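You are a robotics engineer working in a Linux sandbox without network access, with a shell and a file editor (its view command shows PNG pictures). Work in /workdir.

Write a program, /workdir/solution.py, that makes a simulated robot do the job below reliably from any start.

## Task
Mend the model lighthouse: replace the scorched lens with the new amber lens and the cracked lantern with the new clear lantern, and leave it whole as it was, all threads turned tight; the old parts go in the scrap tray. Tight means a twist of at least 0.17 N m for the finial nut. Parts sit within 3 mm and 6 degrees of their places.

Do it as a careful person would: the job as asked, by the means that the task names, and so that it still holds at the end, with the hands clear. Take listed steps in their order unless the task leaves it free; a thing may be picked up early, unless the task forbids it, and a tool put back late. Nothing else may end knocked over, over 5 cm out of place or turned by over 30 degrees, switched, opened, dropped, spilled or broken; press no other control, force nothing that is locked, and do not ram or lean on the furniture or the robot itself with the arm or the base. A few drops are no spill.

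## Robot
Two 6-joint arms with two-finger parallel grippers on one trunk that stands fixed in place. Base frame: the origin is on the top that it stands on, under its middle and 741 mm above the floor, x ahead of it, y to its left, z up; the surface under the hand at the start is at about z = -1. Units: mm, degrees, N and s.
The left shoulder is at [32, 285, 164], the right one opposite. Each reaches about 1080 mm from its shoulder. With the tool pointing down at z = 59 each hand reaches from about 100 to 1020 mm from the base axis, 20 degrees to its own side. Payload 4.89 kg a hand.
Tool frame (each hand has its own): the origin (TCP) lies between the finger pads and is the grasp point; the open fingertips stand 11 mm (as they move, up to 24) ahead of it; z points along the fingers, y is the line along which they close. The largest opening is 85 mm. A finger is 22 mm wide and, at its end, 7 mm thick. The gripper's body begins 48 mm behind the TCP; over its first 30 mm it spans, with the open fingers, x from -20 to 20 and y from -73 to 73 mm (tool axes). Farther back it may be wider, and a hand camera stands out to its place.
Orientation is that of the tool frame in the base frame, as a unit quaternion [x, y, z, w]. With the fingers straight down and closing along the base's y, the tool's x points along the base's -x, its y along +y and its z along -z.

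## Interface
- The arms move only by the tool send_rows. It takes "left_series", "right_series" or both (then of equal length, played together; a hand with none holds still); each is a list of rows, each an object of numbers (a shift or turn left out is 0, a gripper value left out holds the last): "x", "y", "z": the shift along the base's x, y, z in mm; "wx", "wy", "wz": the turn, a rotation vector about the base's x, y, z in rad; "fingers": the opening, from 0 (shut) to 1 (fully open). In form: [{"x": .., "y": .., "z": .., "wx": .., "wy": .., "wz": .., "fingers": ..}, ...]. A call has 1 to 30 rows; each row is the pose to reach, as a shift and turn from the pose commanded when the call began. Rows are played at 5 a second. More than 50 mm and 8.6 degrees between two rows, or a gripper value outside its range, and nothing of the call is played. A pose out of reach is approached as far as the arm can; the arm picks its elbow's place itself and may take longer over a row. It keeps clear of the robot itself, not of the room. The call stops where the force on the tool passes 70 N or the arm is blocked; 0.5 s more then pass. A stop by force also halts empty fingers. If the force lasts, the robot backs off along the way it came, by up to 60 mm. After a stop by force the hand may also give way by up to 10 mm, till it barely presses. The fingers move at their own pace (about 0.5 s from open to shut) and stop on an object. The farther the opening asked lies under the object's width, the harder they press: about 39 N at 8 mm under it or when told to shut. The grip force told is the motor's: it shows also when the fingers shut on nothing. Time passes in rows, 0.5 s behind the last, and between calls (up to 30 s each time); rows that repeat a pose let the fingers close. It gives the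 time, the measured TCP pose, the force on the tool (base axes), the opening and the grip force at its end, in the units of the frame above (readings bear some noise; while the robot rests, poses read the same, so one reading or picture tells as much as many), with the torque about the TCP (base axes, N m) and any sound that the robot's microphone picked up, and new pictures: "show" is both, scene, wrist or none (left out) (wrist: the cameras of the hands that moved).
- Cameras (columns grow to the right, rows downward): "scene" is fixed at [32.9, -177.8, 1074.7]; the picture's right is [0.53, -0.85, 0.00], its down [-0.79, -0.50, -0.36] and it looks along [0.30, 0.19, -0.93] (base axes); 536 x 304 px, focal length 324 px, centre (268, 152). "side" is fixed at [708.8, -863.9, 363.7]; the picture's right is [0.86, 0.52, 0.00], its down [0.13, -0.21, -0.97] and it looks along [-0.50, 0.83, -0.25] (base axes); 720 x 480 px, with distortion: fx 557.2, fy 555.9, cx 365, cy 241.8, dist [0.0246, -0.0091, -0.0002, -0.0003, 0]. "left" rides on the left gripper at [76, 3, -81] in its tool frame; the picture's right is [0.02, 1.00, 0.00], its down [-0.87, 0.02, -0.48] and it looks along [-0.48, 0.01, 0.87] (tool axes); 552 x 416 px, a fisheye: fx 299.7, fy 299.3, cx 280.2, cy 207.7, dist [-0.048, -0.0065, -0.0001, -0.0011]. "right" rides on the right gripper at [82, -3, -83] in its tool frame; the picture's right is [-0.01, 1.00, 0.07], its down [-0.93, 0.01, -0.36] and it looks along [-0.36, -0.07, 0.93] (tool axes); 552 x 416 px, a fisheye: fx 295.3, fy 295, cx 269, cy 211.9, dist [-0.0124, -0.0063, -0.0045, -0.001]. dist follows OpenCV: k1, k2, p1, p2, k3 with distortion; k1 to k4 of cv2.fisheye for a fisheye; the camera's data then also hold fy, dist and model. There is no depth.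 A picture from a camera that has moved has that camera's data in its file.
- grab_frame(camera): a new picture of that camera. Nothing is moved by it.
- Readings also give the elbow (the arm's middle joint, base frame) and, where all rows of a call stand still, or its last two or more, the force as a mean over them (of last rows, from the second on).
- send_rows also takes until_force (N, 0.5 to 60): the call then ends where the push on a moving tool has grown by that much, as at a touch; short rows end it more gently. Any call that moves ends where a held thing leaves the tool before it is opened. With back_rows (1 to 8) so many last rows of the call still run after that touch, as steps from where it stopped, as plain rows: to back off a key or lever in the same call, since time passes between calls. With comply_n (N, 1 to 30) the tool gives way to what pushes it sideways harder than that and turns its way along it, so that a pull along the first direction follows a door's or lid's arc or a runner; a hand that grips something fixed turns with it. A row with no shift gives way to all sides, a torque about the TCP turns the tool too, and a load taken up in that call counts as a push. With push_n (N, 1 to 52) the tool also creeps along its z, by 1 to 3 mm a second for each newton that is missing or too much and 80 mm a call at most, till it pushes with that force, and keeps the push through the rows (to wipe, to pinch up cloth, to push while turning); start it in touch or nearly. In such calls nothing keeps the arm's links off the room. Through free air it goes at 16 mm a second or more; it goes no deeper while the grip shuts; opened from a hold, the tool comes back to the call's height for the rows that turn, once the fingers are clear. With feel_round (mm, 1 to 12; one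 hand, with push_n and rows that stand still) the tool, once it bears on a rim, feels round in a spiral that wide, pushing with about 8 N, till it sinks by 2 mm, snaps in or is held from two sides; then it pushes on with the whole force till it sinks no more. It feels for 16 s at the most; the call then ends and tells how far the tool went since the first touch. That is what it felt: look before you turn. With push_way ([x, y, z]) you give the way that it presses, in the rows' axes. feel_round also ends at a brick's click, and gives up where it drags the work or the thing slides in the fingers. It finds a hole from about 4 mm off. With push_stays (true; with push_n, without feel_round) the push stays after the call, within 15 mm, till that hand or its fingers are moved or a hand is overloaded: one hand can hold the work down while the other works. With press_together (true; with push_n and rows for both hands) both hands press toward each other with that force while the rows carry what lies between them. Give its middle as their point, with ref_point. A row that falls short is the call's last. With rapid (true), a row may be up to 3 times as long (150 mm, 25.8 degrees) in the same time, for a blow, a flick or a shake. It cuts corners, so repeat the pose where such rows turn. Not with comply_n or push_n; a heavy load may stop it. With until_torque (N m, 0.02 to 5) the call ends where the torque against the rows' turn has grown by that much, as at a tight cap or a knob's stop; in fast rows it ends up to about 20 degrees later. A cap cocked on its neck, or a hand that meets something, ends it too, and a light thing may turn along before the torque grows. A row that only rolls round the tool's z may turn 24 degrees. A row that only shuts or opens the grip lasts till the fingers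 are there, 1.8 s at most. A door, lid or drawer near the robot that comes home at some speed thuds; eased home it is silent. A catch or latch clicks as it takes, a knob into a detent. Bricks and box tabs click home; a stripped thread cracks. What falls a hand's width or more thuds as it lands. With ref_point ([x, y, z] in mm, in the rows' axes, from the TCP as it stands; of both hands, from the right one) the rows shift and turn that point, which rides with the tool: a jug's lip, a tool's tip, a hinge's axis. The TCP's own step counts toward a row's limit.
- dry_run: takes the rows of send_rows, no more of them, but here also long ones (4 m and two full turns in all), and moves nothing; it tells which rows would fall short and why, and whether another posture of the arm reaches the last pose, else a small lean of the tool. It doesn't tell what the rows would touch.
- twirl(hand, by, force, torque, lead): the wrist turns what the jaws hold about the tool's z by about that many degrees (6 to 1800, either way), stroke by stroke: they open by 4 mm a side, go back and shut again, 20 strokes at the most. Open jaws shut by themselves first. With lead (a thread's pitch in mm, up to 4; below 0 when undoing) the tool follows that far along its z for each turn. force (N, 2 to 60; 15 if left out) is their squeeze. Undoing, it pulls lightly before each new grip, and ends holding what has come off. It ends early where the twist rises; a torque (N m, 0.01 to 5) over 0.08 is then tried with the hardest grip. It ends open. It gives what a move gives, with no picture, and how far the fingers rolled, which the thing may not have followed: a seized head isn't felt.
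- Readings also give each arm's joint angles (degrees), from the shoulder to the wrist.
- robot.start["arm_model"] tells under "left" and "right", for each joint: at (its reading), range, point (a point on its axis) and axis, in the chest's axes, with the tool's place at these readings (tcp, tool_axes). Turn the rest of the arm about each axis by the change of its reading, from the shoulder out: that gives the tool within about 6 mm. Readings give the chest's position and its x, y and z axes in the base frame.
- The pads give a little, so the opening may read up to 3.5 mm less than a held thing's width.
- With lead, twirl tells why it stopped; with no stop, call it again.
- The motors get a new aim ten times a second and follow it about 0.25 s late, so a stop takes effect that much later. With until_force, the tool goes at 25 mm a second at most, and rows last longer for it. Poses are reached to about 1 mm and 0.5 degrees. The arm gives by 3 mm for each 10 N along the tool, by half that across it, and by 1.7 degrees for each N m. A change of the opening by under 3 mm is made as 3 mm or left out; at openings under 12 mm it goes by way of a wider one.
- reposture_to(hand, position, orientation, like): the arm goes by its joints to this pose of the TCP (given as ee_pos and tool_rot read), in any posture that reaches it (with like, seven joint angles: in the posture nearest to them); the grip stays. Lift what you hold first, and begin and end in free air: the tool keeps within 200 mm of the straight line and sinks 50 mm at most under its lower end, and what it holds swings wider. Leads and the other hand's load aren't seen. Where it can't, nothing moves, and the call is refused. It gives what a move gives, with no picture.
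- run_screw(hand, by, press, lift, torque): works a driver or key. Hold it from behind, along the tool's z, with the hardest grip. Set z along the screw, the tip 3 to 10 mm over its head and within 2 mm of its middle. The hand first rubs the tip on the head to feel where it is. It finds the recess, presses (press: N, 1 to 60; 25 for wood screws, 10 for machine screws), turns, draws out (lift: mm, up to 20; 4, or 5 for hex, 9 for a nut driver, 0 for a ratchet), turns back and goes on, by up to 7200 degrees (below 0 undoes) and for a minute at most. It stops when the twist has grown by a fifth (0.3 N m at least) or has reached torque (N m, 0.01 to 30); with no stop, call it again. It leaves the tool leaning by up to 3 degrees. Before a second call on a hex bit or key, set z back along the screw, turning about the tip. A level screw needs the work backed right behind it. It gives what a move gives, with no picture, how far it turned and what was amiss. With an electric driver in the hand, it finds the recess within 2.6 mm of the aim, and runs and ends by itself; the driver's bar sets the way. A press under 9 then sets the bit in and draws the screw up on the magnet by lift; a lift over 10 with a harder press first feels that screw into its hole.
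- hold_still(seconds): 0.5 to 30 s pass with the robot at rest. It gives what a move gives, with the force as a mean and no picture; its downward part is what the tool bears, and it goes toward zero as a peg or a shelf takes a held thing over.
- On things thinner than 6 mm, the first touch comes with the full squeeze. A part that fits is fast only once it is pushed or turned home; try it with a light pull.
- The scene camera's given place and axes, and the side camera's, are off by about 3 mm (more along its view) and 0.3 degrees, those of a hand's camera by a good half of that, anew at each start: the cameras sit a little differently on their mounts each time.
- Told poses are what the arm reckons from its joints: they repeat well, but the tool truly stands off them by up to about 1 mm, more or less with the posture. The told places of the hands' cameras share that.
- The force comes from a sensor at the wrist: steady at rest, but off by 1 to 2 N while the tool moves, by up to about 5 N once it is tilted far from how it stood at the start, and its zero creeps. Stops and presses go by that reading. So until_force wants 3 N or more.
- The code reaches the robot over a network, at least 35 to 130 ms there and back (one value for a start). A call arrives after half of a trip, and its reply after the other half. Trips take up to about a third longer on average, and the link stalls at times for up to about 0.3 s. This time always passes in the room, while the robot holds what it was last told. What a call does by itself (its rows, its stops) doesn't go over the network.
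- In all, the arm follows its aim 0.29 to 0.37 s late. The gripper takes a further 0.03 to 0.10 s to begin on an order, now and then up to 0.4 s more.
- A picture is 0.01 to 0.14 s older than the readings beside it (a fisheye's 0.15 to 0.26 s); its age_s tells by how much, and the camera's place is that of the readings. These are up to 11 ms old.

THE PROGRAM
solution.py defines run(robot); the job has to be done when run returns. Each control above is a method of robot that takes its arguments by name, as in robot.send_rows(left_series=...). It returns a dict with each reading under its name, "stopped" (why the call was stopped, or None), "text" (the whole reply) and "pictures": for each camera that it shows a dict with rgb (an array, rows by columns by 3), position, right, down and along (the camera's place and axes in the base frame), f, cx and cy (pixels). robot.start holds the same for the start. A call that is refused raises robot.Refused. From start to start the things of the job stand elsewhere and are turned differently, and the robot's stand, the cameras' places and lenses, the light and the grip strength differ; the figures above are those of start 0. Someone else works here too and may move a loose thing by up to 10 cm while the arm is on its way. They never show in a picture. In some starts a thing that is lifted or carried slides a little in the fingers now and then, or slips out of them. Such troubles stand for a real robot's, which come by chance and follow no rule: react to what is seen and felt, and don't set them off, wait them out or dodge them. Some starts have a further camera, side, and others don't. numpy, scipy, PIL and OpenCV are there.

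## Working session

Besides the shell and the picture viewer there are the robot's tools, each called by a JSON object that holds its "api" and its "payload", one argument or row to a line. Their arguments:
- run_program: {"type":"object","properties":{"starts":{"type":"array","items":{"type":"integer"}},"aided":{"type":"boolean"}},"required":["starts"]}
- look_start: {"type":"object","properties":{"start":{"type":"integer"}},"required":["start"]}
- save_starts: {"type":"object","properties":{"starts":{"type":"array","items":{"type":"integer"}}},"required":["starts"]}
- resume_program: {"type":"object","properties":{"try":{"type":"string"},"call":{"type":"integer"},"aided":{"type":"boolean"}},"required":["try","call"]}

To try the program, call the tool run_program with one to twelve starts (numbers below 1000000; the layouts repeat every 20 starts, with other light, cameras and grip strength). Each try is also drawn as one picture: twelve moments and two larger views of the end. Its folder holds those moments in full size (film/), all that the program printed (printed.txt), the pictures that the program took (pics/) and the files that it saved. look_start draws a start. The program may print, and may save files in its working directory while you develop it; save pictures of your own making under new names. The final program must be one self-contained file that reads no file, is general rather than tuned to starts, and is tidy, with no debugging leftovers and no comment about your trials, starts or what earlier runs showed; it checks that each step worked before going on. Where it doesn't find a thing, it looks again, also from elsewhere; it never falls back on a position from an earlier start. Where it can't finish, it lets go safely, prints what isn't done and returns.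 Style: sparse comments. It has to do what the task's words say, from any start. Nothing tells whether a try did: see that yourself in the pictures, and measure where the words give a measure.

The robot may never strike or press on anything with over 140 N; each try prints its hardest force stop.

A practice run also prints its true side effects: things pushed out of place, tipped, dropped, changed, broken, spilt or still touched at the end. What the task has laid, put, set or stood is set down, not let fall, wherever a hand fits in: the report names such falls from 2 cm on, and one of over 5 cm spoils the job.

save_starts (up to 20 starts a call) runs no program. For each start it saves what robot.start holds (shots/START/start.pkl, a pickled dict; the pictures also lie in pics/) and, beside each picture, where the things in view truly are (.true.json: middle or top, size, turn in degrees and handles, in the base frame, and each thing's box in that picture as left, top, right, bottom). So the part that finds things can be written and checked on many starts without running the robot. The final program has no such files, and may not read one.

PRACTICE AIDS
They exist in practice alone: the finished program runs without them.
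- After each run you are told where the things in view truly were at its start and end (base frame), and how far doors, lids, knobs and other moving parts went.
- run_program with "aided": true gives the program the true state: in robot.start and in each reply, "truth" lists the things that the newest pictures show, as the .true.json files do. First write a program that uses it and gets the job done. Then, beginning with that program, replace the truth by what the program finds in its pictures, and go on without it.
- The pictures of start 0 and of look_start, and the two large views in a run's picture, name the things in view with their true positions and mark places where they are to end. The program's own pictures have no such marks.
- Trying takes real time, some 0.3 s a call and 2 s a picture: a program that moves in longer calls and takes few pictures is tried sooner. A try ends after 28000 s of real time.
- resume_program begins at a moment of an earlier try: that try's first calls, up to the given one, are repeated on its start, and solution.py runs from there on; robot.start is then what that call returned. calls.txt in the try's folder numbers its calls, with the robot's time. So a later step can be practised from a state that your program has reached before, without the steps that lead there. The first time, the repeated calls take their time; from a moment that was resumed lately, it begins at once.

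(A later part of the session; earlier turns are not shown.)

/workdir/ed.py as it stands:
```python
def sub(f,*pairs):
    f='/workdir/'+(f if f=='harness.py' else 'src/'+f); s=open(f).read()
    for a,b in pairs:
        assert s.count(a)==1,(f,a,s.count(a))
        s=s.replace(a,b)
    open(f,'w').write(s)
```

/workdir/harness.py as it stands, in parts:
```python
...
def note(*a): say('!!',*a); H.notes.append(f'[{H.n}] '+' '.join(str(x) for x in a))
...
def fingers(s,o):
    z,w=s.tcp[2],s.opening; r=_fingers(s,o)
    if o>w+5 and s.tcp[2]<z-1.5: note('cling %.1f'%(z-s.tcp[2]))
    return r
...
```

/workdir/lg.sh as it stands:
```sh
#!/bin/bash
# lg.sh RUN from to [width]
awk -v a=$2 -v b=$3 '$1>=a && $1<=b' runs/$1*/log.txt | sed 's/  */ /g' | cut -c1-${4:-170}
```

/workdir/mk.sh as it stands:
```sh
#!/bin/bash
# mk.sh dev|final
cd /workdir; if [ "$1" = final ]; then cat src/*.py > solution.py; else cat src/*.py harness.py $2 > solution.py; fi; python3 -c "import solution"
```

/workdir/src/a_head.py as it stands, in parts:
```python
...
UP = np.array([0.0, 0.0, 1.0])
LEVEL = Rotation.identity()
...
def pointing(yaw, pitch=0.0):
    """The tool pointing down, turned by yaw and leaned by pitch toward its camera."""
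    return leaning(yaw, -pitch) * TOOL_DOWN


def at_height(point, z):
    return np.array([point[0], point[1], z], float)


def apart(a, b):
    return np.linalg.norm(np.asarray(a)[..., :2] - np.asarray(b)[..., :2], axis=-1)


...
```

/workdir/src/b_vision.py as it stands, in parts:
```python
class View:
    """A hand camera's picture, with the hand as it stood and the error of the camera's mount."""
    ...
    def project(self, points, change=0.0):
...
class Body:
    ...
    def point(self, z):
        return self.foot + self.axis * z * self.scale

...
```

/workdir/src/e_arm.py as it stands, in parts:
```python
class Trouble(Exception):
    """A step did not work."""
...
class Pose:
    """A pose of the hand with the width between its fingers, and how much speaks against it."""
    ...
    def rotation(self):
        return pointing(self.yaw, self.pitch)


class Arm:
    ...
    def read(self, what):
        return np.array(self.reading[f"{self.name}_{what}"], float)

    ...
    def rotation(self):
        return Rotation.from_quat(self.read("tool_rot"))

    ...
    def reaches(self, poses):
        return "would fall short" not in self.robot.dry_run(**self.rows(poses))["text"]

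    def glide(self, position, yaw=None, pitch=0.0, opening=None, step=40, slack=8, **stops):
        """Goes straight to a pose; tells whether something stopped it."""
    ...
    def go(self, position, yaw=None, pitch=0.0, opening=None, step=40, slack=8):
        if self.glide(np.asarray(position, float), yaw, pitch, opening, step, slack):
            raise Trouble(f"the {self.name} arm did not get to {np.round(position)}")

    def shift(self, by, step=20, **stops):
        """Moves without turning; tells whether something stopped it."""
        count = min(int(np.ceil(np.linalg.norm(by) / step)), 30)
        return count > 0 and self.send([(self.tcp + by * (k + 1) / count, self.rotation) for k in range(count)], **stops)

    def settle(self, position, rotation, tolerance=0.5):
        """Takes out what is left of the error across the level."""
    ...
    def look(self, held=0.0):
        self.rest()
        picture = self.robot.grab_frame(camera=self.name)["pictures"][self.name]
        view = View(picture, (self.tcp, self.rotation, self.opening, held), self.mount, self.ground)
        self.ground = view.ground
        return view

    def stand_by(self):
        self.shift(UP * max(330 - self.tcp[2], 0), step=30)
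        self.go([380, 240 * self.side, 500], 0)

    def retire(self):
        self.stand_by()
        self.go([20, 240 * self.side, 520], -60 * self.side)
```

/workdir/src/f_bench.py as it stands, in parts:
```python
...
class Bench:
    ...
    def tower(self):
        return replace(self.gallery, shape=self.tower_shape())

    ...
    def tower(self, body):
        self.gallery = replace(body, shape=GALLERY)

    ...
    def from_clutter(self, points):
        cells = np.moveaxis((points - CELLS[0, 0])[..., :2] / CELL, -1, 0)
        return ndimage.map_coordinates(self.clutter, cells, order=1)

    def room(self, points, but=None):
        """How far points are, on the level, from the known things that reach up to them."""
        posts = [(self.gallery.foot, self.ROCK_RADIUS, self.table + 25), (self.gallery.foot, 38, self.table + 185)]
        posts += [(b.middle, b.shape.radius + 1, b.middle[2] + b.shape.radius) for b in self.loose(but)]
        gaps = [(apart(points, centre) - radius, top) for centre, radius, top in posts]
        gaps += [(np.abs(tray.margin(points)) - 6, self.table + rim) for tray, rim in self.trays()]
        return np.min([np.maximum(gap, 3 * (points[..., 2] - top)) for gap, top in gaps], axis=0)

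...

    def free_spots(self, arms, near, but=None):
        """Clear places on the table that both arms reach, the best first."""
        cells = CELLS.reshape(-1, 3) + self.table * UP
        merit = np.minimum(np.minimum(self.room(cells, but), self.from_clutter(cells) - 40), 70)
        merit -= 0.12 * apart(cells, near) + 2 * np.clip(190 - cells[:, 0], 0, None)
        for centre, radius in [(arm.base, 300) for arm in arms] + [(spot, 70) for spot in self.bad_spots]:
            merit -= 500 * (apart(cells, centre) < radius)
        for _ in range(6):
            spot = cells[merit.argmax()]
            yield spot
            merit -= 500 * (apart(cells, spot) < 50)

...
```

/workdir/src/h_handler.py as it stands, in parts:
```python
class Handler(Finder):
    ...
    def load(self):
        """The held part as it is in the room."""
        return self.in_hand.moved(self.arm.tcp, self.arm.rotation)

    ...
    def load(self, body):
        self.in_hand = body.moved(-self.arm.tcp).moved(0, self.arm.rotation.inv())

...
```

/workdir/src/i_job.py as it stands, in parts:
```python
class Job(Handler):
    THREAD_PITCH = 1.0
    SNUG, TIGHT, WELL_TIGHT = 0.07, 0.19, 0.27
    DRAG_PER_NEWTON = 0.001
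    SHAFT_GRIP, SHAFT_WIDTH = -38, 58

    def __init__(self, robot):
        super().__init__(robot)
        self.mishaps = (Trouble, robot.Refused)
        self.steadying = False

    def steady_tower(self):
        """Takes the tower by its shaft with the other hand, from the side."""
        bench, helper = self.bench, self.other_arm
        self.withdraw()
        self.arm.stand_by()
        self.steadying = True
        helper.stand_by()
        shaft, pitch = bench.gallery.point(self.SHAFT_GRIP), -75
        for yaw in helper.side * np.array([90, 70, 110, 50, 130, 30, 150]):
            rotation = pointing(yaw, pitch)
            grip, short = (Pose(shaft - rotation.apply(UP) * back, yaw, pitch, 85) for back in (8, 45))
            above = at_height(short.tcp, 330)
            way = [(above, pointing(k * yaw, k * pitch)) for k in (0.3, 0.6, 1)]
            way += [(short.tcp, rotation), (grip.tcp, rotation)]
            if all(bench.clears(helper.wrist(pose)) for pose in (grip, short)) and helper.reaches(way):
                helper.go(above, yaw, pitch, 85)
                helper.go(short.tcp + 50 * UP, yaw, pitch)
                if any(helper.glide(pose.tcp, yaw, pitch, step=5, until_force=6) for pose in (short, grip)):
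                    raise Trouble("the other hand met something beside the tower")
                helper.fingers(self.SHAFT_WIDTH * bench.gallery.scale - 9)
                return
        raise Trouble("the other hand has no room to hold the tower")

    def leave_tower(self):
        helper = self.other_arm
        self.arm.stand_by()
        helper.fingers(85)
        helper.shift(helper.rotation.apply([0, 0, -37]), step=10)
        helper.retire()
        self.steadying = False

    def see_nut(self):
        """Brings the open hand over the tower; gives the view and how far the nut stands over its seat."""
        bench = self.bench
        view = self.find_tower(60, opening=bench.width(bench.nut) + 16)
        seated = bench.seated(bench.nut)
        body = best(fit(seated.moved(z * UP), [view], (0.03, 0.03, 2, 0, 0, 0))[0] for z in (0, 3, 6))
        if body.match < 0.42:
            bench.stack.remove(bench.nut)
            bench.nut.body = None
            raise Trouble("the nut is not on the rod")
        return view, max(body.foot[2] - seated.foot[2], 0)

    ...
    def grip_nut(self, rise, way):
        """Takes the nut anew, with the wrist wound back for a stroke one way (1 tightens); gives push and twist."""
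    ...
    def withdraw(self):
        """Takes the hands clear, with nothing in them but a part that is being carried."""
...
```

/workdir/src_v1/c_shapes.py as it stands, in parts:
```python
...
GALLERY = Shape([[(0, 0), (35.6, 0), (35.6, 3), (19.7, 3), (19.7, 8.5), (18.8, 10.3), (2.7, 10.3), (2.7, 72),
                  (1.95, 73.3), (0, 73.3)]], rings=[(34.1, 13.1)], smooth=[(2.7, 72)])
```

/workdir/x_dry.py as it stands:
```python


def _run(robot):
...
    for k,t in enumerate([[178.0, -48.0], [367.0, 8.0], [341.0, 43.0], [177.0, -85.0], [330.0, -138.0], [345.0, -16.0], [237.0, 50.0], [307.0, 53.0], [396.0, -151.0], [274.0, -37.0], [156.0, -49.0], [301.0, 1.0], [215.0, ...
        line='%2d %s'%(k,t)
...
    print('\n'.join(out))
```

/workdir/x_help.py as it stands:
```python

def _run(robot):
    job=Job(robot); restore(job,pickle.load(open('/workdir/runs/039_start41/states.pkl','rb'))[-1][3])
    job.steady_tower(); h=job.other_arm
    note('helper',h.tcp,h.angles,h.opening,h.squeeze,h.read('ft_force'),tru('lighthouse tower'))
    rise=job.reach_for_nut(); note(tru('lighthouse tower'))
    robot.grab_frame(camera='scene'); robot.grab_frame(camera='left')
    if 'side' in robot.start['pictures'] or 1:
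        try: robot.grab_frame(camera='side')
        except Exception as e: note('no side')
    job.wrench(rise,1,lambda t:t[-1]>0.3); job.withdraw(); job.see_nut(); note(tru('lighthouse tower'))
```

View /workdir/v/m.png

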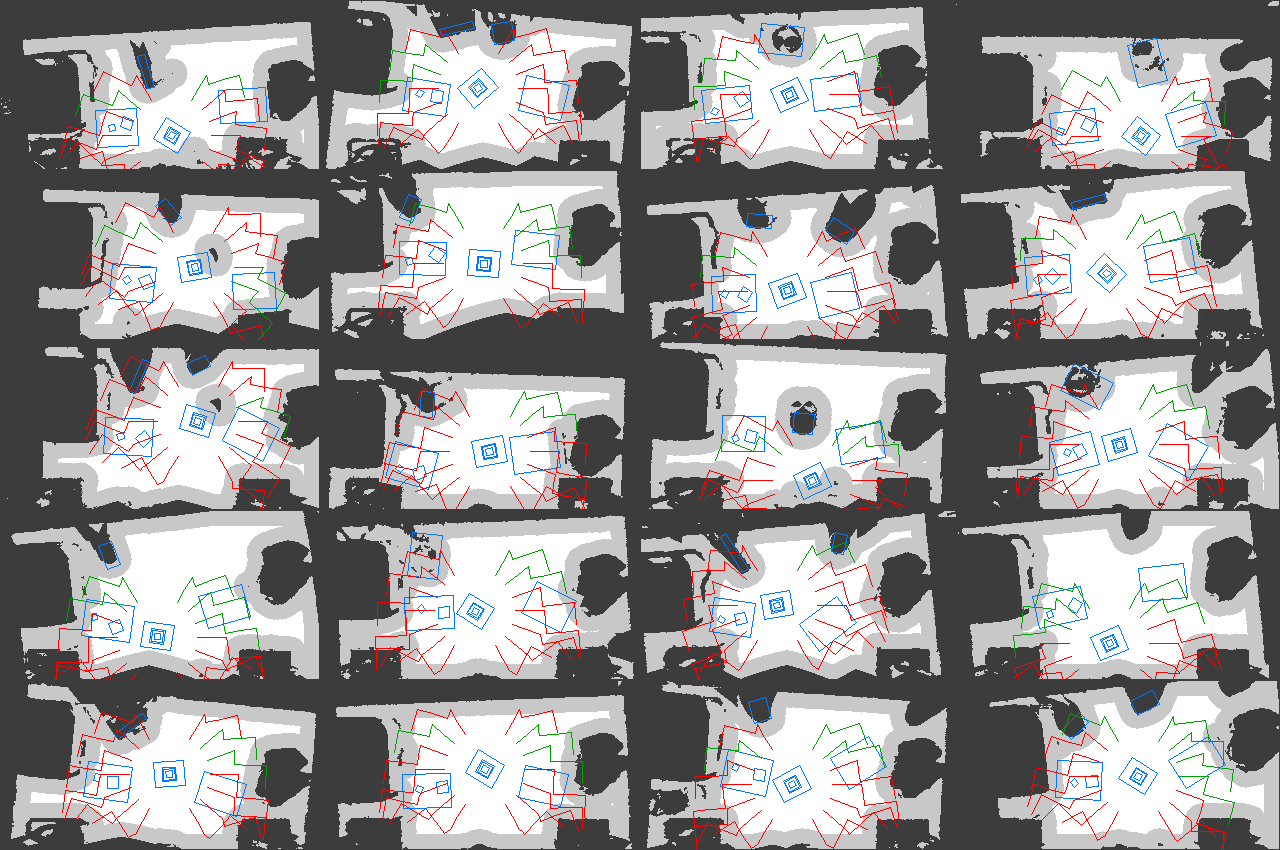

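```bash
cd /workdir
python3 - <<'E'
import pickle,glob
T=[pickle.load(open(glob.glob(f'/workdir/runs/0[12][09]_start{i}/look.pkl')[0],'rb'))['truth']['lighthouse tower']['centre'][:2] for i in range(20,40)]
open('x_dry.py','w').write('''

def _run(robot):
    job=Job(robot); out=[]
    for a in job.arms: a.stand_by()
    for k,t in enumerate(%r):
        line='%%2d %%s'%%(k,t)
        for h in job.arms[::-1]:
            g=np.array([*t,95.]); x,y,_=g-h.base; line+=' '
            for off in range(-15,106,15):
                yaw,pitch=np.degrees(np.arctan2(y,x))-h.side*off,60; R=pointing(yaw,pitch)
                grip=g-5*R.apply(UP); short=g-70*R.apply(UP); above=at_height(short,330)
                way=[(above,pointing(k*yaw,k*pitch)) for k in(.3,.6,1)]+[(short,R),(grip,R)]
                line+='.X'[h.reaches(way)]
        out.append(line)
    print('\\n'.join(out))
''' % T)
E
./mk.sh dev x_dry.py
```

```text
(no output)
```

{"api": "resume_program", "payload": {
  "try": "039_start41",
  "call": 504,
  "aided": true
}}

```text
start 41: the program ran to its end; ended at 681 s after 362 calls; force stops 0; side effects: none; picture: runs/041_start41/film.png
truly, at the start (base frame, mm): lighthouse tower middle [367.0, 8.0, 79.0], turned -49.0 degrees; amber lens middle [346.0, 240.0, 13.0], turned 144.0 degrees; clear lantern middle [335.0, 171.0, 19.0], turned 170.0 degrees; lantern roof middle [367.0, 7.0, 140.0], turned -49.0 degrees; finial nut middle [367.0, 7.0, 163.0], turned -49.0 degrees; cracked lantern middle [367.0, 7.0, 111.0], turned -49.0 degrees; scrap tray top [328.0, -255.0, 0.0], turned -103.0 degrees; book middle [605.0, 92.0, 96.0], turned -167.0 degrees; red t-shirt middle [496.0, 451.0, 37.0], its own corners (two of the hem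, then the upper outer ends) [[505.0, 524.0, 2.0], [511.0, 437.0, 2.0], [391.0, 446.0, 1.0], [583.0, 496.0, 1.0]], the middle of its top edge [417.0, 386.0, 5.0], 16% lying open; spares tray middle [331.0, 214.0, 1.0], turned -99.0 degrees; shirt basket middle [488.0, 455.0, 26.0], turned 174.0 degrees; pen pot middle [589.0, -92.0, 45.0], turned 100.0 degrees
truly, at the end (base frame, mm): lighthouse tower middle [370.0, 11.0, 79.0], turned -34.0 degrees; amber lens middle [370.0, 10.0, 112.0], turned 125.0 degrees; clear lantern middle [370.0, 11.0, 111.0], turned 150.0 degrees; lantern roof middle [370.0, 10.0, 140.0], turned -6.0 degrees; finial nut middle [370.0, 10.0, 163.0], turned 119.0 degrees; scorched lens middle [345.0, -300.0, 13.0], turned -12.0 degrees; cracked lantern middle [352.0, -228.0, 19.0], turned -75.0 degrees; scrap tray top [328.0, -255.0, 0.0], turned -103.0 degrees
 0 [178.0, -48.0] ...XXXXXX ....XXXXX
 1 [367.0, 8.0] XXXXXXXXX XXXXXXXXX
 2 [341.0, 43.0] ...XXXXXX XXXXXXXXX
 3 [177.0, -85.0] XXXXXXXXX ....XXXXX
 4 [330.0, -138.0] XXXXXXXXX ....XXXXX
 5 [345.0, -16.0] XXXXXXXXX X..XXXXXX
 6 [237.0, 50.0] ....XXXXX X..XXXXXX
 7 [307.0, 53.0] ....XXXXX XXXXXXXXX
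 8 [396.0, -151.0] XXXXXXXXX ....XXXXX
 9 [274.0, -37.0] X..XXXXXX ....XXXXX
10 [156.0, -49.0] ...XXXXXX ....XXXXX
11 [301.0, 1.0] ...XXXXXX X..XXXXXX
12 [215.0, 10.0] ....XXXXX ...XXXXXX
13 [315.0, 18.0] ...XXXXXX X..XXXXXX
14 [339.0, 92.0] ....XXXXX XXXXXXXXX
15 [187.0, 42.0] ....XXXXX ...XXXXXX
16 [344.0, -37.0] XXXXXXXXX ...XXXXXX
17 [364.0, -20.0] XXXXXXXXX X..XXXXXX
18 [303.0, 31.0] ...XXXXXX XXXXXXXXX
19 [335.0, -73.0] XXXXXXXXX ....XXXXX

cpu 0
```

```bash
cd /workdir && cat >> ed.py <<'E'
def cut(f,a,b,new):
    f='/workdir/'+(f if f=='harness.py' else 'src/'+f); s=open(f).read()
    assert s.count(a)==1,(a,s.count(a))
    i=s.index(a); j=s.index(b,i); open(f,'w').write(s[:i]+new+s[j:])
E
python3 - <<'E'
from ed import *
sub('i_job.py',('    SHAFT_GRIP, SHAFT_WIDTH = -38, 58\n',''))
cut('i_job.py','    def steady_tower','    def see_nut','''    def steady_tower(self):
        """Takes the tower by its gallery with the other hand, from the side."""
        bench, helper = self.bench, self.other_arm
        self.withdraw()
        self.arm.stand_by()
        self.steadying = True
        helper.stand_by()
        x, y, _ = bench.gallery.foot - helper.base
        grips = [Pose(bench.gallery.point(7) - 7 * pointing(yaw, 60).apply(UP), yaw, 60, 85)
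                 for yaw in np.degrees(np.arctan2(y, x)) - helper.side * np.arange(15, 80, 15)]
        for grip in sorted(grips, key=lambda grip: bench.in_the_way(grip, helper)):
            short = grip.tcp - 65 * grip.rotation.apply(UP)
            way = [(at_height(short, 330), pointing(k * grip.yaw, k * grip.pitch)) for k in (0.3, 0.6, 1)]
            if helper.reaches(way + [(short, grip.rotation), (grip.tcp, grip.rotation)]):
                helper.go(at_height(short, 330), grip.yaw, grip.pitch, grip.width)
                helper.go(short, grip.yaw, grip.pitch)
                if helper.glide(grip.tcp, grip.yaw, grip.pitch, step=5, until_force=6):
                    raise Trouble("the other hand met something beside the tower")
                helper.settle(grip.tcp, grip.rotation, 1.0)
                helper.fingers(2 * GALLERY.radius * bench.gallery.scale - 6)
                if helper.squeeze < 8:
                    raise Trouble("the other hand missed the tower")
                return
        raise Trouble("the other hand does not reach the tower")

    def leave_tower(self):
        helper = self.other_arm
        self.arm.stand_by()
        helper.fingers(85)
        helper.shift(-65 * helper.rotation.apply(UP), step=10)
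        helper.retire()
        self.steadying = False

''')
sub('f_bench.py',('''    def free_spots(''','''    def in_the_way(self, grip, arm):
        """How much stands near the wrist and the camera of a hand that leans in toward the tower."""
        wrist = arm.wrist(grip)
        near = np.clip(80 - self.from_clutter(wrist), 0, None) * (apart(wrist, arm.base) > 200)
        camera = grip.tcp + grip.rotation.apply([[105, 0, -75]])
        return near.max() + 4 * max(0, 30 - self.room(camera)[0])

    def free_spots('''))
E
./mk.sh dev x_help.py
```

```text
(no output)
```

{"api": "resume_program", "payload": {
  "try": "039_start41",
  "call": 504,
  "aided": true
}}

```text
start 41: the program ran to its end; ended at 712 s after 42 calls; force stops 0; side effects: none; picture: runs/042_start41/film.png
truly, at the start (base frame, mm): lighthouse tower middle [367.0, 8.0, 79.0], turned -49.0 degrees; amber lens middle [346.0, 240.0, 13.0], turned 144.0 degrees; clear lantern middle [335.0, 171.0, 19.0], turned 170.0 degrees; lantern roof middle [367.0, 7.0, 140.0], turned -49.0 degrees; finial nut middle [367.0, 7.0, 163.0], turned -49.0 degrees; cracked lantern middle [367.0, 7.0, 111.0], turned -49.0 degrees; scrap tray top [328.0, -255.0, 0.0], turned -103.0 degrees; book middle [605.0, 92.0, 96.0], turned -167.0 degrees; red t-shirt middle [496.0, 451.0, 37.0], its own corners (two of the hem, then the upper outer ends) [[505.0, 524.0, 2.0], [511.0, 437.0, 2.0], [391.0, 446.0, 1.0], [583.0, 496.0, 1.0]], the middle of its top edge [417.0, 386.0, 5.0], 16% lying open; spares tray middle [331.0, 214.0, 1.0], turned -99.0 degrees; shirt basket middle [488.0, 455.0, 26.0], turned 174.0 degrees; pen pot middle [589.0, -92.0, 45.0], turned 100.0 degrees
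truly, at the end (base frame, mm): lighthouse tower middle [371.0, 10.0, 79.0], turned -34.0 degrees; amber lens middle [371.0, 9.0, 112.0], turned 125.0 degrees; clear lantern middle [371.0, 10.0, 111.0], turned 150.0 degrees; lantern roof middle [370.0, 10.0, 140.0], turned -6.0 degrees; finial nut middle [371.0, 9.0, 163.0], turned 115.0 degrees; scorched lens middle [345.0, -300.0, 13.0], turned -12.0 degrees; cracked lantern middle [352.0, -228.0, 19.0], turned -75.0 degrees; scrap tray top [328.0, -255.0, 0.0], turned -103.0 degrees; book middle [605.0, 92.0, 96.0], turned -167.0 degrees; pen pot middle [589.0, -92.0, 45.0], turned 100.0 degrees; spares tray middle [331.0, 214.0, 1.0], turned -99.0 degrees; scrap tray middle [328.0, -255.0, 8.0], turned -103.0 degrees
[10] helper [369.7  16.2 100.2] [-83.1   60.03  -0.05] 70.4 33.6 [ 2.1 -1.5  1.2] lighthouse tower@10 [371.0, 10.0, 79.0] z[-4.0, 162.0] yaw-34.0 tilt0
[18] lighthouse tower@18 [371.0, 10.0, 79.0] z[-4.0, 162.0] yaw-34.0 tilt0
[26] +H g67 32
[42] lighthouse tower@42 [371.0, 10.0, 79.0] z[-4.0, 162.0] yaw-34.0 tilt0
cpu 1
```

```bash
cd /workdir && ./lg.sh 042_start41 5 32 150 | grep -E ' > |spot_tower|fit' | cut -c1-150; ls runs/042_start41/pics/*.png runs/042_start41/film
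```

```text
 6 655.3 > l 13 [362.2, 72.0, 330.1] j7 -74.2 F [1.1, -2.1, 1.0] Tz -0.09 w 85.3 g 0.0 
 7 658.0 > l 5 [362.2, 71.8, 132.6] j7 -74.0 F [0.9, -2.2, 1.4] Tz -0.04 w 85.3 g 0.0 
 8 661.5 > l 14 {'until_force': 6} [369.7, 16.4, 99.9] j7 -56.1 F [1.7, -1.5, 1.4] Tz -0.18 w 85.3 g 0.0 
 10 663.7 > l 1 [369.7, 16.2, 100.2] j7 -56.0 F [2.1, -1.5, 1.2] Tz -0.23 w 70.4 g 33.6 
 11 666.5 > r 10 [370.2, 9.7, 236.7] j7 39.5 F [-0.7, 0.2, -0.4] Tz 0.02 w 41.1 g 0.1 
 12 667.5 > r 1 [370.0, 9.7, 223.1] j7 39.4 F [0.0, 0.5, -0.3] Tz 0.02 w 41.1 g 0.1 
 14 668.6 spot_tower [V14] 14 
 14 668.6 fit [V14] -> [B([371.02 9.19 89.64] s0.998 t0.0 m0.59),[0. 0. 0. 0. 0. 0.]]
 14 668.6 <- spot_tower True
 14 668.6 fit [V14] -> [B([371.02 9.19 150.41] s0.998 t0.0 m0.81),[0. 0. 0. 0. 0. 0.]]
 14 668.6 fit [V14] -> [B([371.02 9.19 150.55] s0.998 t0.0 m0.83),[0. 0. 0. 0. 0. 0.]]
 14 668.6 fit [V14] -> [B([371.02 9.19 156.67] s0.998 t0.0 m0.30),[0. 0. 0. 0. 0. 0.]]
 15 669.8 > r 1 [371.1, 9.6, 223.2] j7 39.3 F [-0.1, -0.1, 0.2] Tz 0.03 w 41.1 g 0.0 
 16 672.9 > r 12 {'until_force': 5} [371.0, 9.8, 178.3] j7 39.3 F [0.3, 0.4, 0.0] Tz 0.01 w 41.1 g 0.1 
 18 674.0 spot_tower [V14,V18] 3 
 18 674.0 fit [V14,V18] -> [B([370.98 9.13 89.64] s0.998 t0.0 m0.53),[0. 0. 0. 0. 0. 0.]]
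 18 674.0 <- spot_tower True
 22 677.2 > r 10 [371.5, 9.4, 179.5] j7 -168.4 F [0.0, 0.4, 0.0] Tz 0.0 w 41.1 g 0.1 
 24 679.6 > r 1 [371.5, 9.4, 179.7] j7 -168.3 F [0.1, 0.4, -0.5] Tz -0.07 w 25.5 g 68.0 
 25 680.6 > r 1 [371.5, 9.5, 179.7] j7 -168.3 F [0.2, 1.4, 2.3] Tz 0.01 w 25.5 g 67.7 
 26 681.5 > r 1 [371.3, 9.3, 179.7] j7 -163.6 F [-0.1, -1.8, 2.3] Tz 0.33 w 25.5 g 67.2 
 28 683.8 > r 1 [371.2, 9.6, 178.9] j7 -163.4 F [-0.2, -0.5, -1.0] Tz 0.02 w 37.1 g 0.0 
 30 684.8 fit [V30] -> [B([371.37 9.4 152.12] s0.998 t0.0 m0.60),[0. 0. 0. 0. 0. 0.]]
 30 684.8 fit [V30] -> [B([371.37 9.4 152.12] s0.998 t0.0 m0.60),[0. 0. 0. 0. 0. 0.]]
 30 684.8 fit [V30] -> [B([373.73 3.87 151.25] s0.998 t0.0 m0.22),[0. 0. 0. 0. 0. 0.]]
 30 684.8 fit [V30] -> [B([369.06 14.95 152.1 ] s0.998 t0.0 m0.20),[0. 0. 0. 0. 0. 0.]]
 31 687.3 > r 8 [371.2, 9.3, 249.9] j7 -163.4 F [0.1, -0.3, -1.6] Tz -0.01 w 37.1 g 0.0 
 32 688.7 > r 3 [371.0, 9.2, 329.9] j7 -163.4 F [-0.2, -0.2, -1.0] Tz -0.01 w 37.1 g 0.0 
runs/042_start41/pics/555_right.png
runs/042_start41/pics/569_right.png
runs/042_start41/pics/573_right.png
runs/042_start41/pics/574_scene.png
runs/042_start41/pics/575_left.png
runs/042_start41/pics/576_side.png
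runs/042_start41/pics/585_right.png
runs/042_start41/pics/598_right.png

runs/042_start41/film:
00_644s.png
01_644s.png
02_674s.png
03_674s.png
04_674s.png
05_674s.png
06_710s.png
07_710s.png
08_710s.png
09_710s.png
10_712s.png
11_712s.png
```

View /workdir/runs/042_start41/film.png

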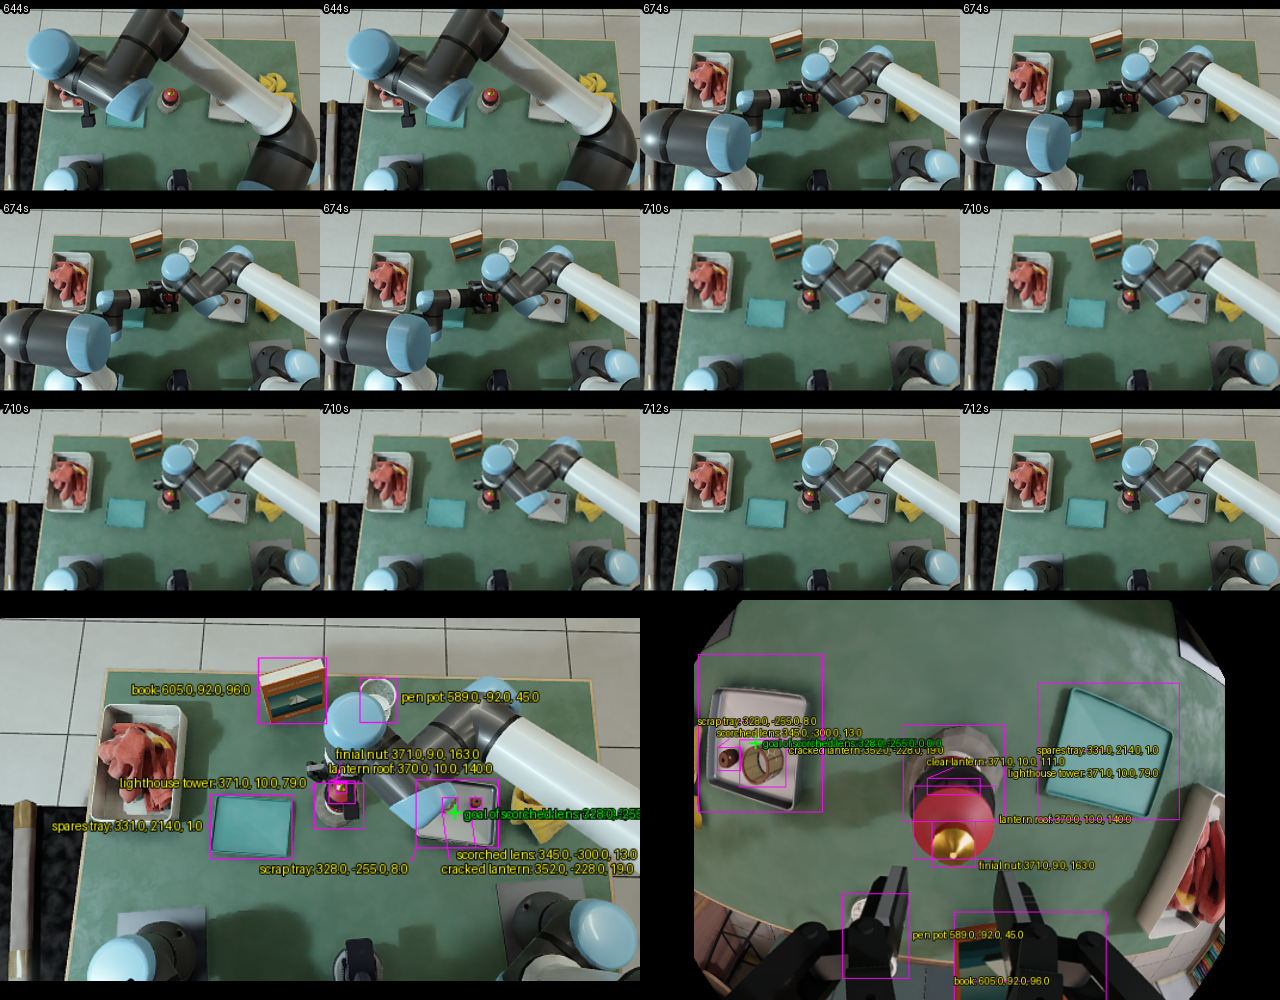

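```bash
cd /workdir; python3 - <<'E'
import cv2,numpy as np
d='runs/042_start41/pics/'
a=cv2.imread(d+'576_side.png'); print(a.shape)
import cam
from dv import *
v=View(cam.load(d+'576_side.png'),(np.zeros(3)+5000,LEVEL,85,0),np.zeros(6),np.zeros(2,np.float32)); c=v.project(np.array([370,60,120.])).astype(int)
a=cv2.resize(a[max(c[1]-104,0):c[1]+104,c[0]-138:c[0]+138],(552,416),interpolation=cv2.INTER_CUBIC)
cv2.imwrite('v/m.png',np.hstack([a,cv2.imread(d+'573_right.png')]))
E
```

```text
(480, 720, 3)
```

View /workdir/v/m.png

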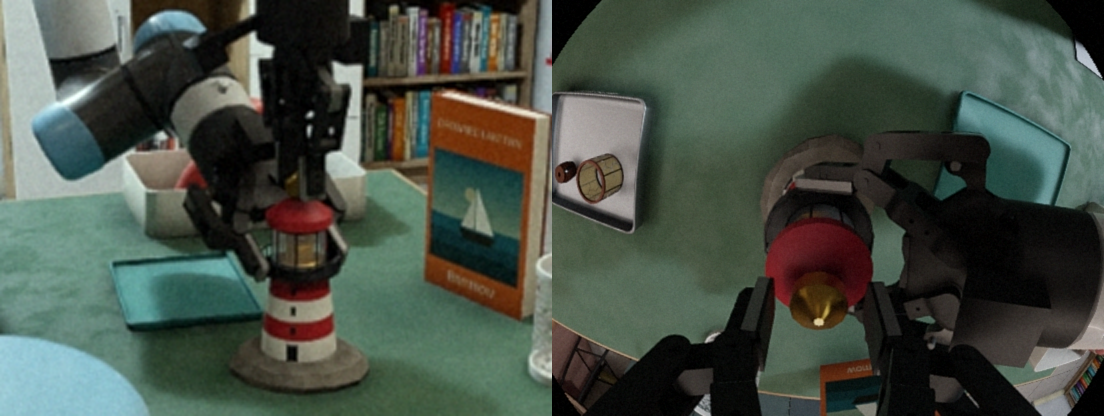

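```bash
cd /workdir && cat > x_force.py <<'E'

_w2=Job.wrench
def forced(s,rise,way,enough):
    if s.steadying: return _w2(s,rise,way,enough)
    if way<0: s.grip_nut(rise,way); return [0.2]
    r=_w2(s,rise,way,lambda t:t[-1]>0.1); return [min(t,0.15) for t in r]
Job.wrench=forced
_st=Job.steady_tower
def st(s):
    _st(s); h=s.other_arm; note('helper',h.name,'yaw %.0f'%h.yaw,h.opening,h.squeeze,h.read('ft_force'))
Job.steady_tower=st
_sp=Job.spot_tower
def sp(s,v,r):
    ok=_sp(s,v,r)
    if s.steadying and len(v)>1: note('m %.2f'%s.bench.gallery.match)
    return ok
Job.spot_tower=sp
E
./mk.sh dev x_force.py
```

```text
(no output)
```

{"api": "run_program", "payload": {
  "starts": [46,48,50,51,52,53,54,56],
  "aided": true
}}

```text
start 46: the program ran to its end; ended at 767 s after 581 calls; force stops 0; side effects: none; picture: runs/043_start46/film.png
truly, at the start (base frame, mm): lighthouse tower middle [237.0, 50.0, 73.0], turned -70.0 degrees; amber lens middle [225.0, 301.0, 8.0], turned -34.0 degrees; clear lantern middle [223.0, 220.0, 13.0], turned 148.0 degrees; lantern roof middle [237.0, 50.0, 134.0], turned -70.0 degrees; finial nut middle [237.0, 50.0, 156.0], turned -70.0 degrees; cracked lantern middle [237.0, 50.0, 105.0], turned -70.0 degrees; scrap tray top [219.0, -141.0, -5.0], turned -76.0 degrees; small spray bottle middle [517.0, 161.0, 103.0], turned 85.0 degrees; cleaner bottle middle [477.0, -159.0, 116.0], turned 57.0 degrees; red t-shirt middle [362.0, 489.0, 32.0], its own corners (two of the hem, then the upper outer ends) [[357.0, 562.0, -4.0], [379.0, 478.0, -4.0], [260.0, 466.0, -4.0], [440.0, 548.0, -4.0]], the middle of its top edge [296.0, 411.0, -1.0], 16% lying open; shirt basket middle [353.0, 492.0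, 21.0], turned -176.0 degrees; spares tray middle [224.0, 264.0, -4.0], turned -88.0 degrees
truly, at the end (base frame, mm): lighthouse tower middle [238.0, 49.0, 73.0], turned -70.0 degrees; amber lens middle [238.0, 49.0, 106.0], turned -37.0 degrees; clear lantern middle [237.0, 49.0, 105.0], turned 147.0 degrees; lantern roof middle [237.0, 49.0, 134.0], turned -75.0 degrees; finial nut middle [238.0, 49.0, 156.0], turned 101.0 degrees; scorched lens middle [234.0, -92.0, 7.0], turned -161.0 degrees; cracked lantern middle [249.0, -168.0, 13.0], turned -79.0 degrees; scrap tray top [219.0, -141.0, -5.0], turned -76.0 degrees; cleaner bottle middle [477.0, -159.0, 116.0], turned 57.0 degrees
The lighthouse is mended.
[65] helper left yaw -109 69.9 58.2 [2.  3.4 3.6]
[72] m 0.66
[84] -H g96 13 9 8 5 3
[313] pecks amber lens 2
[521] + g97 11
[538] helper left yaw -109 69.9 57.4 [0.3 2.9 0. ]
[545] m 0.57
[557] +H g97 6 24 26 28
cpu 11

start 48: the program ran to its end; ended at 783 s after 588 calls; force stops 0; side effects: none; picture: runs/043_start48/film.png
truly, at the start (base frame, mm): lighthouse tower middle [396.0, -151.0, 79.0], turned -107.0 degrees; amber lens middle [334.0, 157.0, 14.0], turned -75.0 degrees; clear lantern middle [324.0, 65.0, 20.0], turned -139.0 degrees; lantern roof middle [395.0, -152.0, 138.0], turned -107.0 degrees; finial nut middle [395.0, -152.0, 161.0], turned -107.0 degrees; cracked lantern middle [395.0, -152.0, 110.0], turned -107.0 degrees; scrap tray top [342.0, -363.0, 2.0], turned -117.0 degrees; book middle [575.0, 84.0, 97.0], turned 67.0 degrees; washing-up liquid middle [619.0, -156.0, 110.0], turned -65.0 degrees; polishing cloth middle [418.0, -572.0, 15.0], its own corners [[496.0, -592.0, -2.0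], [514.0, -519.0, 10.0], [309.0, -569.0, -2.0], [388.0, -686.0, -2.0]], 29% lying open; spares tray middle [333.0, 127.0, 3.0], turned -93.0 degrees; red t-shirt middle [465.0, 349.0, 39.0], its own corners (two of the hem, then the upper outer ends) [[467.0, 423.0, 3.0], [481.0, 337.0, 3.0], [361.0, 335.0, 2.0], [548.0, 402.0, 2.0]], the middle of its top edge [393.0, 277.0, 6.0], 16% lying open
truly, at the end (base frame, mm): lighthouse tower middle [398.0, -153.0, 79.0], turned -108.0 degrees; amber lens middle [397.0, -154.0, 111.0], turned -81.0 degrees; clear lantern middle [398.0, -153.0, 110.0], turned -144.0 degrees; lantern roof middle [397.0, -153.0, 138.0], turned -108.0 degrees; finial nut middle [397.0, -153.0, 161.0], turned -51.0 degrees; scorched lens middle [347.0, -405.0, 14.0], turned 126.0 degrees; cracked lantern middle [374.0, -341.0, 20.0], turned -120.0 degrees; scrap tray top [342.0, -363.0, 2.0], turned -117.0 degrees
The lighthouse is mended.
[66] helper left yaw -74 68.0 21.4 [-0.1  2.1 -0.4]
[73] m 0.66
[84] -H g36 14 18 16 13 9 6 3 3
[537] + g37 15
[551] helper left yaw -75 68.0 21.8 [-1.   1.5  0.8]
[559] m 0.55
[564] +H g37 21 30
cpu 11

start 50: the program ran to its end; ended at 816 s after 600 calls; force stops 0; side effects: none; picture: runs/043_start50/film.png
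truly, at the start (base frame, mm): lighthouse tower middle [157.0, -49.0, 73.0], turned -65.0 degrees; amber lens middle [325.0, 257.0, 8.0], turned -58.0 degrees; clear lantern middle [334.0, 196.0, 14.0], turned 165.0 degrees; lantern roof middle [156.0, -49.0, 133.0], turned -65.0 degrees; finial nut middle [156.0, -49.0, 155.0], turned -65.0 degrees; cracked lantern middle [156.0, -49.0, 104.0], turned -65.0 degrees; scrap tray top [307.0, -243.0, -5.0], turned -81.0 degrees; polishing cloth middle [402.0, -453.0, 9.0], its own corners [[480.0, -477.0, -8.0], [500.0, -404.0, 4.0], [294.0, -446.0, -8.0], [369.0, -566.0, -8.0]], 29% lying open; spares tray middle [345.0, 225.0, -3.0], turned -91.0 degrees; pen pot middle [387.0, -13.0, 40.0], turned -96.0 degrees
truly, at the end (base frame, mm): lighthouse tower middle [155.0, -49.0, 73.0], turned -63.0 degrees; amber lens middle [155.0, -49.0, 105.0], turned -58.0 degrees; clear lantern middle [155.0, -48.0, 104.0], turned 165.0 degrees; lantern roof middle [155.0, -49.0, 133.0], turned -58.0 degrees; finial nut middle [155.0, -49.0, 155.0], turned -38.0 degrees; scorched lens middle [327.0, -190.0, 7.0], turned -123.0 degrees; cracked lantern middle [329.0, -271.0, 13.0], turned -118.0 degrees; scrap tray top [307.0, -243.0, -5.0], turned -81.0 degrees
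The lighthouse is mended.
[65] helper left yaw -123 68.9 29.3 [1.  3.4 1.5]
[72] m 0.67
[83] -H g59 19 18 12 6 4 2
[377] pecks clear lantern 2
[543] + g59 12
[557] helper left yaw -123 69.3 34.9 [2.7 2.8 0.2]
[565] m 0.58
[576] +H g58 19 24 27 26 34
cpu 12

start 51: the program ran to its end; ended at 770 s after 572 calls; force stops 0; side effects: none; picture: runs/043_start51/film.png
truly, at the start (base frame, mm): lighthouse tower middle [301.0, 1.0, 79.0], turned -74.0 degrees; amber lens middle [269.0, 210.0, 15.0], turned 151.0 degrees; clear lantern middle [276.0, 160.0, 21.0], turned 31.0 degrees; lantern roof middle [300.0, 1.0, 139.0], turned -74.0 degrees; finial nut middle [300.0, 1.0, 160.0], turned -74.0 degrees; cracked lantern middle [300.0, 1.0, 110.0], turned -74.0 degrees; scrap tray top [276.0, -234.0, 3.0], turned -120.0 degrees; water jug middle [533.0, 132.0, 104.0], turned -117.0 degrees; book middle [581.0, -317.0, 98.0], turned 87.0 degrees; red t-shirt middle [370.0, 421.0, 40.0], its own corners (two of the hem, then the upper outer ends) [[365.0, 495.0, 4.0], [387.0, 411.0, 4.0], [268.0, 398.0, 4.0], [447.0, 482.0, 4.0]], the middle of its top edge [305.0, 343.0, 7.0], 16% lying open; shirt basket middle [361.0, 424.0, 29.0], turned -175.0 degrees; spares tray middle [266.0, 183.0, 4.0], turned -75.0 degrees; scrap tray middle [276.0, -234.0, 12.0], turned -120.0 degrees
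truly, at the end (base frame, mm): lighthouse tower middle [300.0, 1.0, 79.0], turned -69.0 degrees; amber lens middle [300.0, 0.0, 111.0], turned 149.0 degrees; clear lantern middle [300.0, 0.0, 110.0], turned 28.0 degrees; lantern roof middle [300.0, 0.0, 138.0], turned -89.0 degrees; finial nut middle [300.0, 0.0, 160.0], turned -174.0 degrees; scorched lens middle [286.0, -266.0, 15.0], turned -153.0 degrees; cracked lantern middle [310.0, -212.0, 21.0], turned -87.0 degrees; scrap tray top [276.0, -234.0, 3.0], turned -120.0 degrees; scrap tray middle [276.0, -234.0, 12.0], turned -120.0 degrees
The lighthouse is mended.
[70] helper left yaw -105 68.0 48.8 [ 3.2 -0.1  2.2]
[79] m 0.64
[89] -H g97 17 13 9 5 4
[208] slid roof [-0.63 -0.   -4.97] tilt 0.5 m0.92
[517] + g98 18
[532] helper left yaw -90 68.4 48.5 [4.  1.3 0.4]
[539] m 0.61
[548] +H g98 21 29
cpu 12

start 52: the program ran to its end; ended at 850 s after 666 calls; force stops 0; side effects: none; picture: runs/043_start52/film.png
truly, at the start (base frame, mm): lighthouse tower middle [215.0, 10.0, 79.0], turned -97.0 degrees; amber lens middle [291.0, 262.0, 15.0], turned 9.0 degrees; clear lantern middle [253.0, 175.0, 20.0], turned -160.0 degrees; lantern roof middle [214.0, 10.0, 138.0], turned -97.0 degrees; finial nut middle [214.0, 10.0, 160.0], turned -97.0 degrees; cracked lantern middle [214.0, 10.0, 110.0], turned -97.0 degrees; scrap tray top [334.0, -259.0, 2.0], turned -74.0 degrees; small spray bottle middle [538.0, 202.0, 110.0], turned 21.0 degrees; red t-shirt middle [408.0, 444.0, 39.0], its own corners (two of the hem, then the upper outer ends) [[401.0, 518.0, 3.0], [425.0, 434.0, 3.0], [306.0, 418.0, 3.0], [483.0, 506.0, 3.0]], the middle of its top edge [345.0, 364.0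, 6.0], 16% lying open; shirt basket middle [398.0, 447.0, 27.0], turned -174.0 degrees
truly, at the end (base frame, mm): lighthouse tower middle [213.0, 10.0, 79.0], turned -107.0 degrees; amber lens middle [213.0, 9.0, 111.0], turned 0.0 degrees; clear lantern middle [212.0, 9.0, 110.0], turned -168.0 degrees; lantern roof middle [212.0, 10.0, 138.0], turned -109.0 degrees; finial nut middle [213.0, 9.0, 160.0], turned 97.0 degrees; scorched lens middle [342.0, -207.0, 14.0], turned -142.0 degrees; cracked lantern middle [361.0, -288.0, 20.0], turned -137.0 degrees; scrap tray top [334.0, -259.0, 2.0], turned -74.0 degrees; scrap tray middle [334.0, -259.0, 10.0], turned -74.0 degrees
The lighthouse is mended.
[68] helper left yaw -114 68.5 56.4 [ 0.9  0.2 -0.4]
[76] m 0.65
[88] -H g96 24 13 14 13 8 3 4
[148] helper left yaw -114 68.5 57.1 [ 0.6  0.3 -0.2]
[155] m 0.55
[163] -H g96 2 1 2
[428] pecks clear lantern 3
[586] + g96 -3 -2 -2 -2 -3
[610] + g96 10 16
[626] helper left yaw -114 68.5 56.8 [-0.1  1.3  3. ]
[633] m 0.51
[642] +H g95 26 25 23 32
cpu 12

start 53: the program ran to its end; ended at 746 s after 574 calls; force stops 0; side effects: none; picture: runs/043_start53/film.png
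truly, at the start (base frame, mm): lighthouse tower middle [315.0, 18.0, 77.0], turned -122.0 degrees; amber lens middle [324.0, 235.0, 14.0], turned -47.0 degrees; clear lantern middle [310.0, 144.0, 20.0], turned 4.0 degrees; lantern roof middle [315.0, 18.0, 135.0], turned -122.0 degrees; finial nut middle [315.0, 18.0, 156.0], turned -122.0 degrees; cracked lantern middle [315.0, 18.0, 107.0], turned -122.0 degrees; scrap tray top [332.0, -275.0, 3.0], turned -117.0 degrees; water jug middle [537.0, 220.0, 103.0], turned -6.0 degrees; scrap tray middle [332.0, -275.0, 11.0], turned -117.0 degrees; polishing cloth middle [423.0, -472.0, 16.0], its own corners [[502.0, -489.0, -1.0], [516.0, -414.0, 11.0], [314.0, -475.0, -1.0], [399.0, -588.0, -1.0]], 29% lying open; red t-shirt middle [424.0, 450.0, 40.0], its own corners (two of the hem, then the upper outer ends) [[422.0, 524.0, 4.0], [441.0, 439.0, 4.0], [321.0, 431.0, 3.0], [504.0, 507.0, 3.0]], the middle of its top edge [356.0, 375.0, 7.0], 16% lying open
truly, at the end (base frame, mm): lighthouse tower middle [313.0, 19.0, 77.0], turned -122.0 degrees; amber lens middle [312.0, 19.0, 108.0], turned -47.0 degrees; clear lantern middle [312.0, 20.0, 107.0], turned 4.0 degrees; lantern roof middle [312.0, 20.0, 135.0], turned -149.0 degrees; finial nut middle [313.0, 19.0, 156.0], turned 96.0 degrees; scorched lens middle [335.0, -317.0, 15.0], turned -121.0 degrees; cracked lantern middle [363.0, -248.0, 20.0], turned -133.0 degrees; scrap tray top [332.0, -275.0, 3.0], turned -117.0 degrees
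The lighthouse is mended.
[66] helper left yaw -118 66.6 26.0 [ 3.6 -0.3  0. ]
[73] m 0.67
[85] -H g44 13 10 9 8 5 3
[459] pecks finial nut 2
[520] + g44 17
[534] helper left yaw -88 65.6 26.5 [ 0.6 -1.6  0.4]
[541] m 0.55
[550] +H g44 29
cpu 12

start 54: the program ran to its end; ended at 731 s after 565 calls; force stops 0; side effects: none; picture: runs/043_start54/film.png
truly, at the start (base frame, mm): lighthouse tower middle [339.0, 92.0, 68.0], turned -80.0 degrees; amber lens middle [281.0, 314.0, 6.0], turned -127.0 degrees; clear lantern middle [285.0, 237.0, 12.0], turned 105.0 degrees; lantern roof middle [338.0, 91.0, 125.0], turned -80.0 degrees; finial nut middle [338.0, 91.0, 147.0], turned -80.0 degrees; cracked lantern middle [338.0, 91.0, 98.0], turned -80.0 degrees; scrap tray top [265.0, -112.0, -6.0], turned -52.0 degrees; book middle [547.0, 263.0, 113.0], turned -57.0 degrees; washing-up liquid middle [586.0, -159.0, 103.0], turned -12.0 degrees; red t-shirt middle [382.0, 519.0, 31.0], its own corners (two of the hem, then the upper outer ends) [[376.0, 592.0, -4.0], [399.0, 508.0, -4.0], [280.0, 494.0, -5.0], [459.0, 579.0, -5.0]], the middle of its top edge [317.0, 440.0, -2.0], 16% lying open; shirt basket middle [373.0, 522.0, 19.0], turned -175.0 degrees; spares tray middle [290.0, 270.0, -4.0], turned -98.0 degrees; scrap tray middle [265.0, -112.0, 2.0], turned -52.0 degrees
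truly, at the end (base frame, mm): lighthouse tower middle [340.0, 93.0, 68.0], turned -74.0 degrees; amber lens middle [339.0, 93.0, 99.0], turned -120.0 degrees; clear lantern middle [339.0, 93.0, 98.0], turned 112.0 degrees; lantern roof middle [339.0, 93.0, 125.0], turned -76.0 degrees; finial nut middle [339.0, 93.0, 146.0], turned 177.0 degrees; scorched lens middle [260.0, -63.0, 6.0], turned -113.0 degrees; cracked lantern middle [294.0, -126.0, 12.0], turned -84.0 degrees; scrap tray top [265.0, -112.0, -6.0], turned -52.0 degrees
The lighthouse is mended.
[65] helper left yaw -95 65.5 52.8 [-0.4 -0.4  1.5]
[72] m 0.68
[82] -H g89 12 10 9 5 3
[512] + g89 22
[528] helper left yaw -95 66.3 52.5 [-0.6 -0.7  0.9]
[536] m 0.59
[541] +H g88 31
cpu 12

start 56: the program ran to its end; ended at 837 s after 621 calls; force stops 0; side effects: none; picture: runs/043_start56/film.png
truly, at the start (base frame, mm): lighthouse tower middle [344.0, -37.0, 73.0], turned -86.0 degrees; amber lens middle [330.0, 251.0, 8.0], turned 169.0 degrees; clear lantern middle [309.0, 189.0, 14.0], turned 180.0 degrees; lantern roof middle [343.0, -37.0, 133.0], turned -86.0 degrees; finial nut middle [343.0, -37.0, 155.0], turned -86.0 degrees; cracked lantern middle [343.0, -37.0, 104.0], turned -86.0 degrees; scrap tray top [265.0, -241.0, -4.0], turned -108.0 degrees; book middle [534.0, 118.0, 92.0], turned -143.0 degrees; red t-shirt middle [469.0, 437.0, 33.0], its own corners (two of the hem, then the upper outer ends) [[478.0, 510.0, -3.0], [484.0, 423.0, -3.0], [365.0, 433.0, -3.0], [557.0, 482.0, -3.0]], the middle of its top edge [391.0, 374.0, 0.0], 16% lying open; spares tray middle [311.0, 208.0, -3.0], turned -98.0 degrees; shirt basket middle [461.0, 442.0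, 21.0], turned 174.0 degrees
truly, at the end (base frame, mm): lighthouse tower middle [344.0, -37.0, 73.0], turned -77.0 degrees; amber lens middle [343.0, -38.0, 105.0], turned 174.0 degrees; clear lantern middle [343.0, -37.0, 104.0], turned -175.0 degrees; lantern roof middle [344.0, -38.0, 133.0], turned -88.0 degrees; finial nut middle [343.0, -37.0, 155.0], turned -1.0 degrees; scorched lens middle [286.0, -263.0, 9.0], turned -33.0 degrees; cracked lantern middle [287.0, -214.0, 14.0], turned -103.0 degrees; scrap tray top [265.0, -241.0, -4.0], turned -108.0 degrees
The lighthouse is mended.
[65] helper left yaw -73 67.9 29.8 [ 1.3 -3.7  1.3]
[72] m 0.66
[85] -H g60 15 13 10 5 6 5 4
[212] TROUBLE in set_down : the roof did not come to stand
[566] + g60 23
[580] helper left yaw -73 68.6 35.8 [ 0.5 -0.3  7. ]
[588] m 0.56
[597] +H g60 21 41
cpu 14
```

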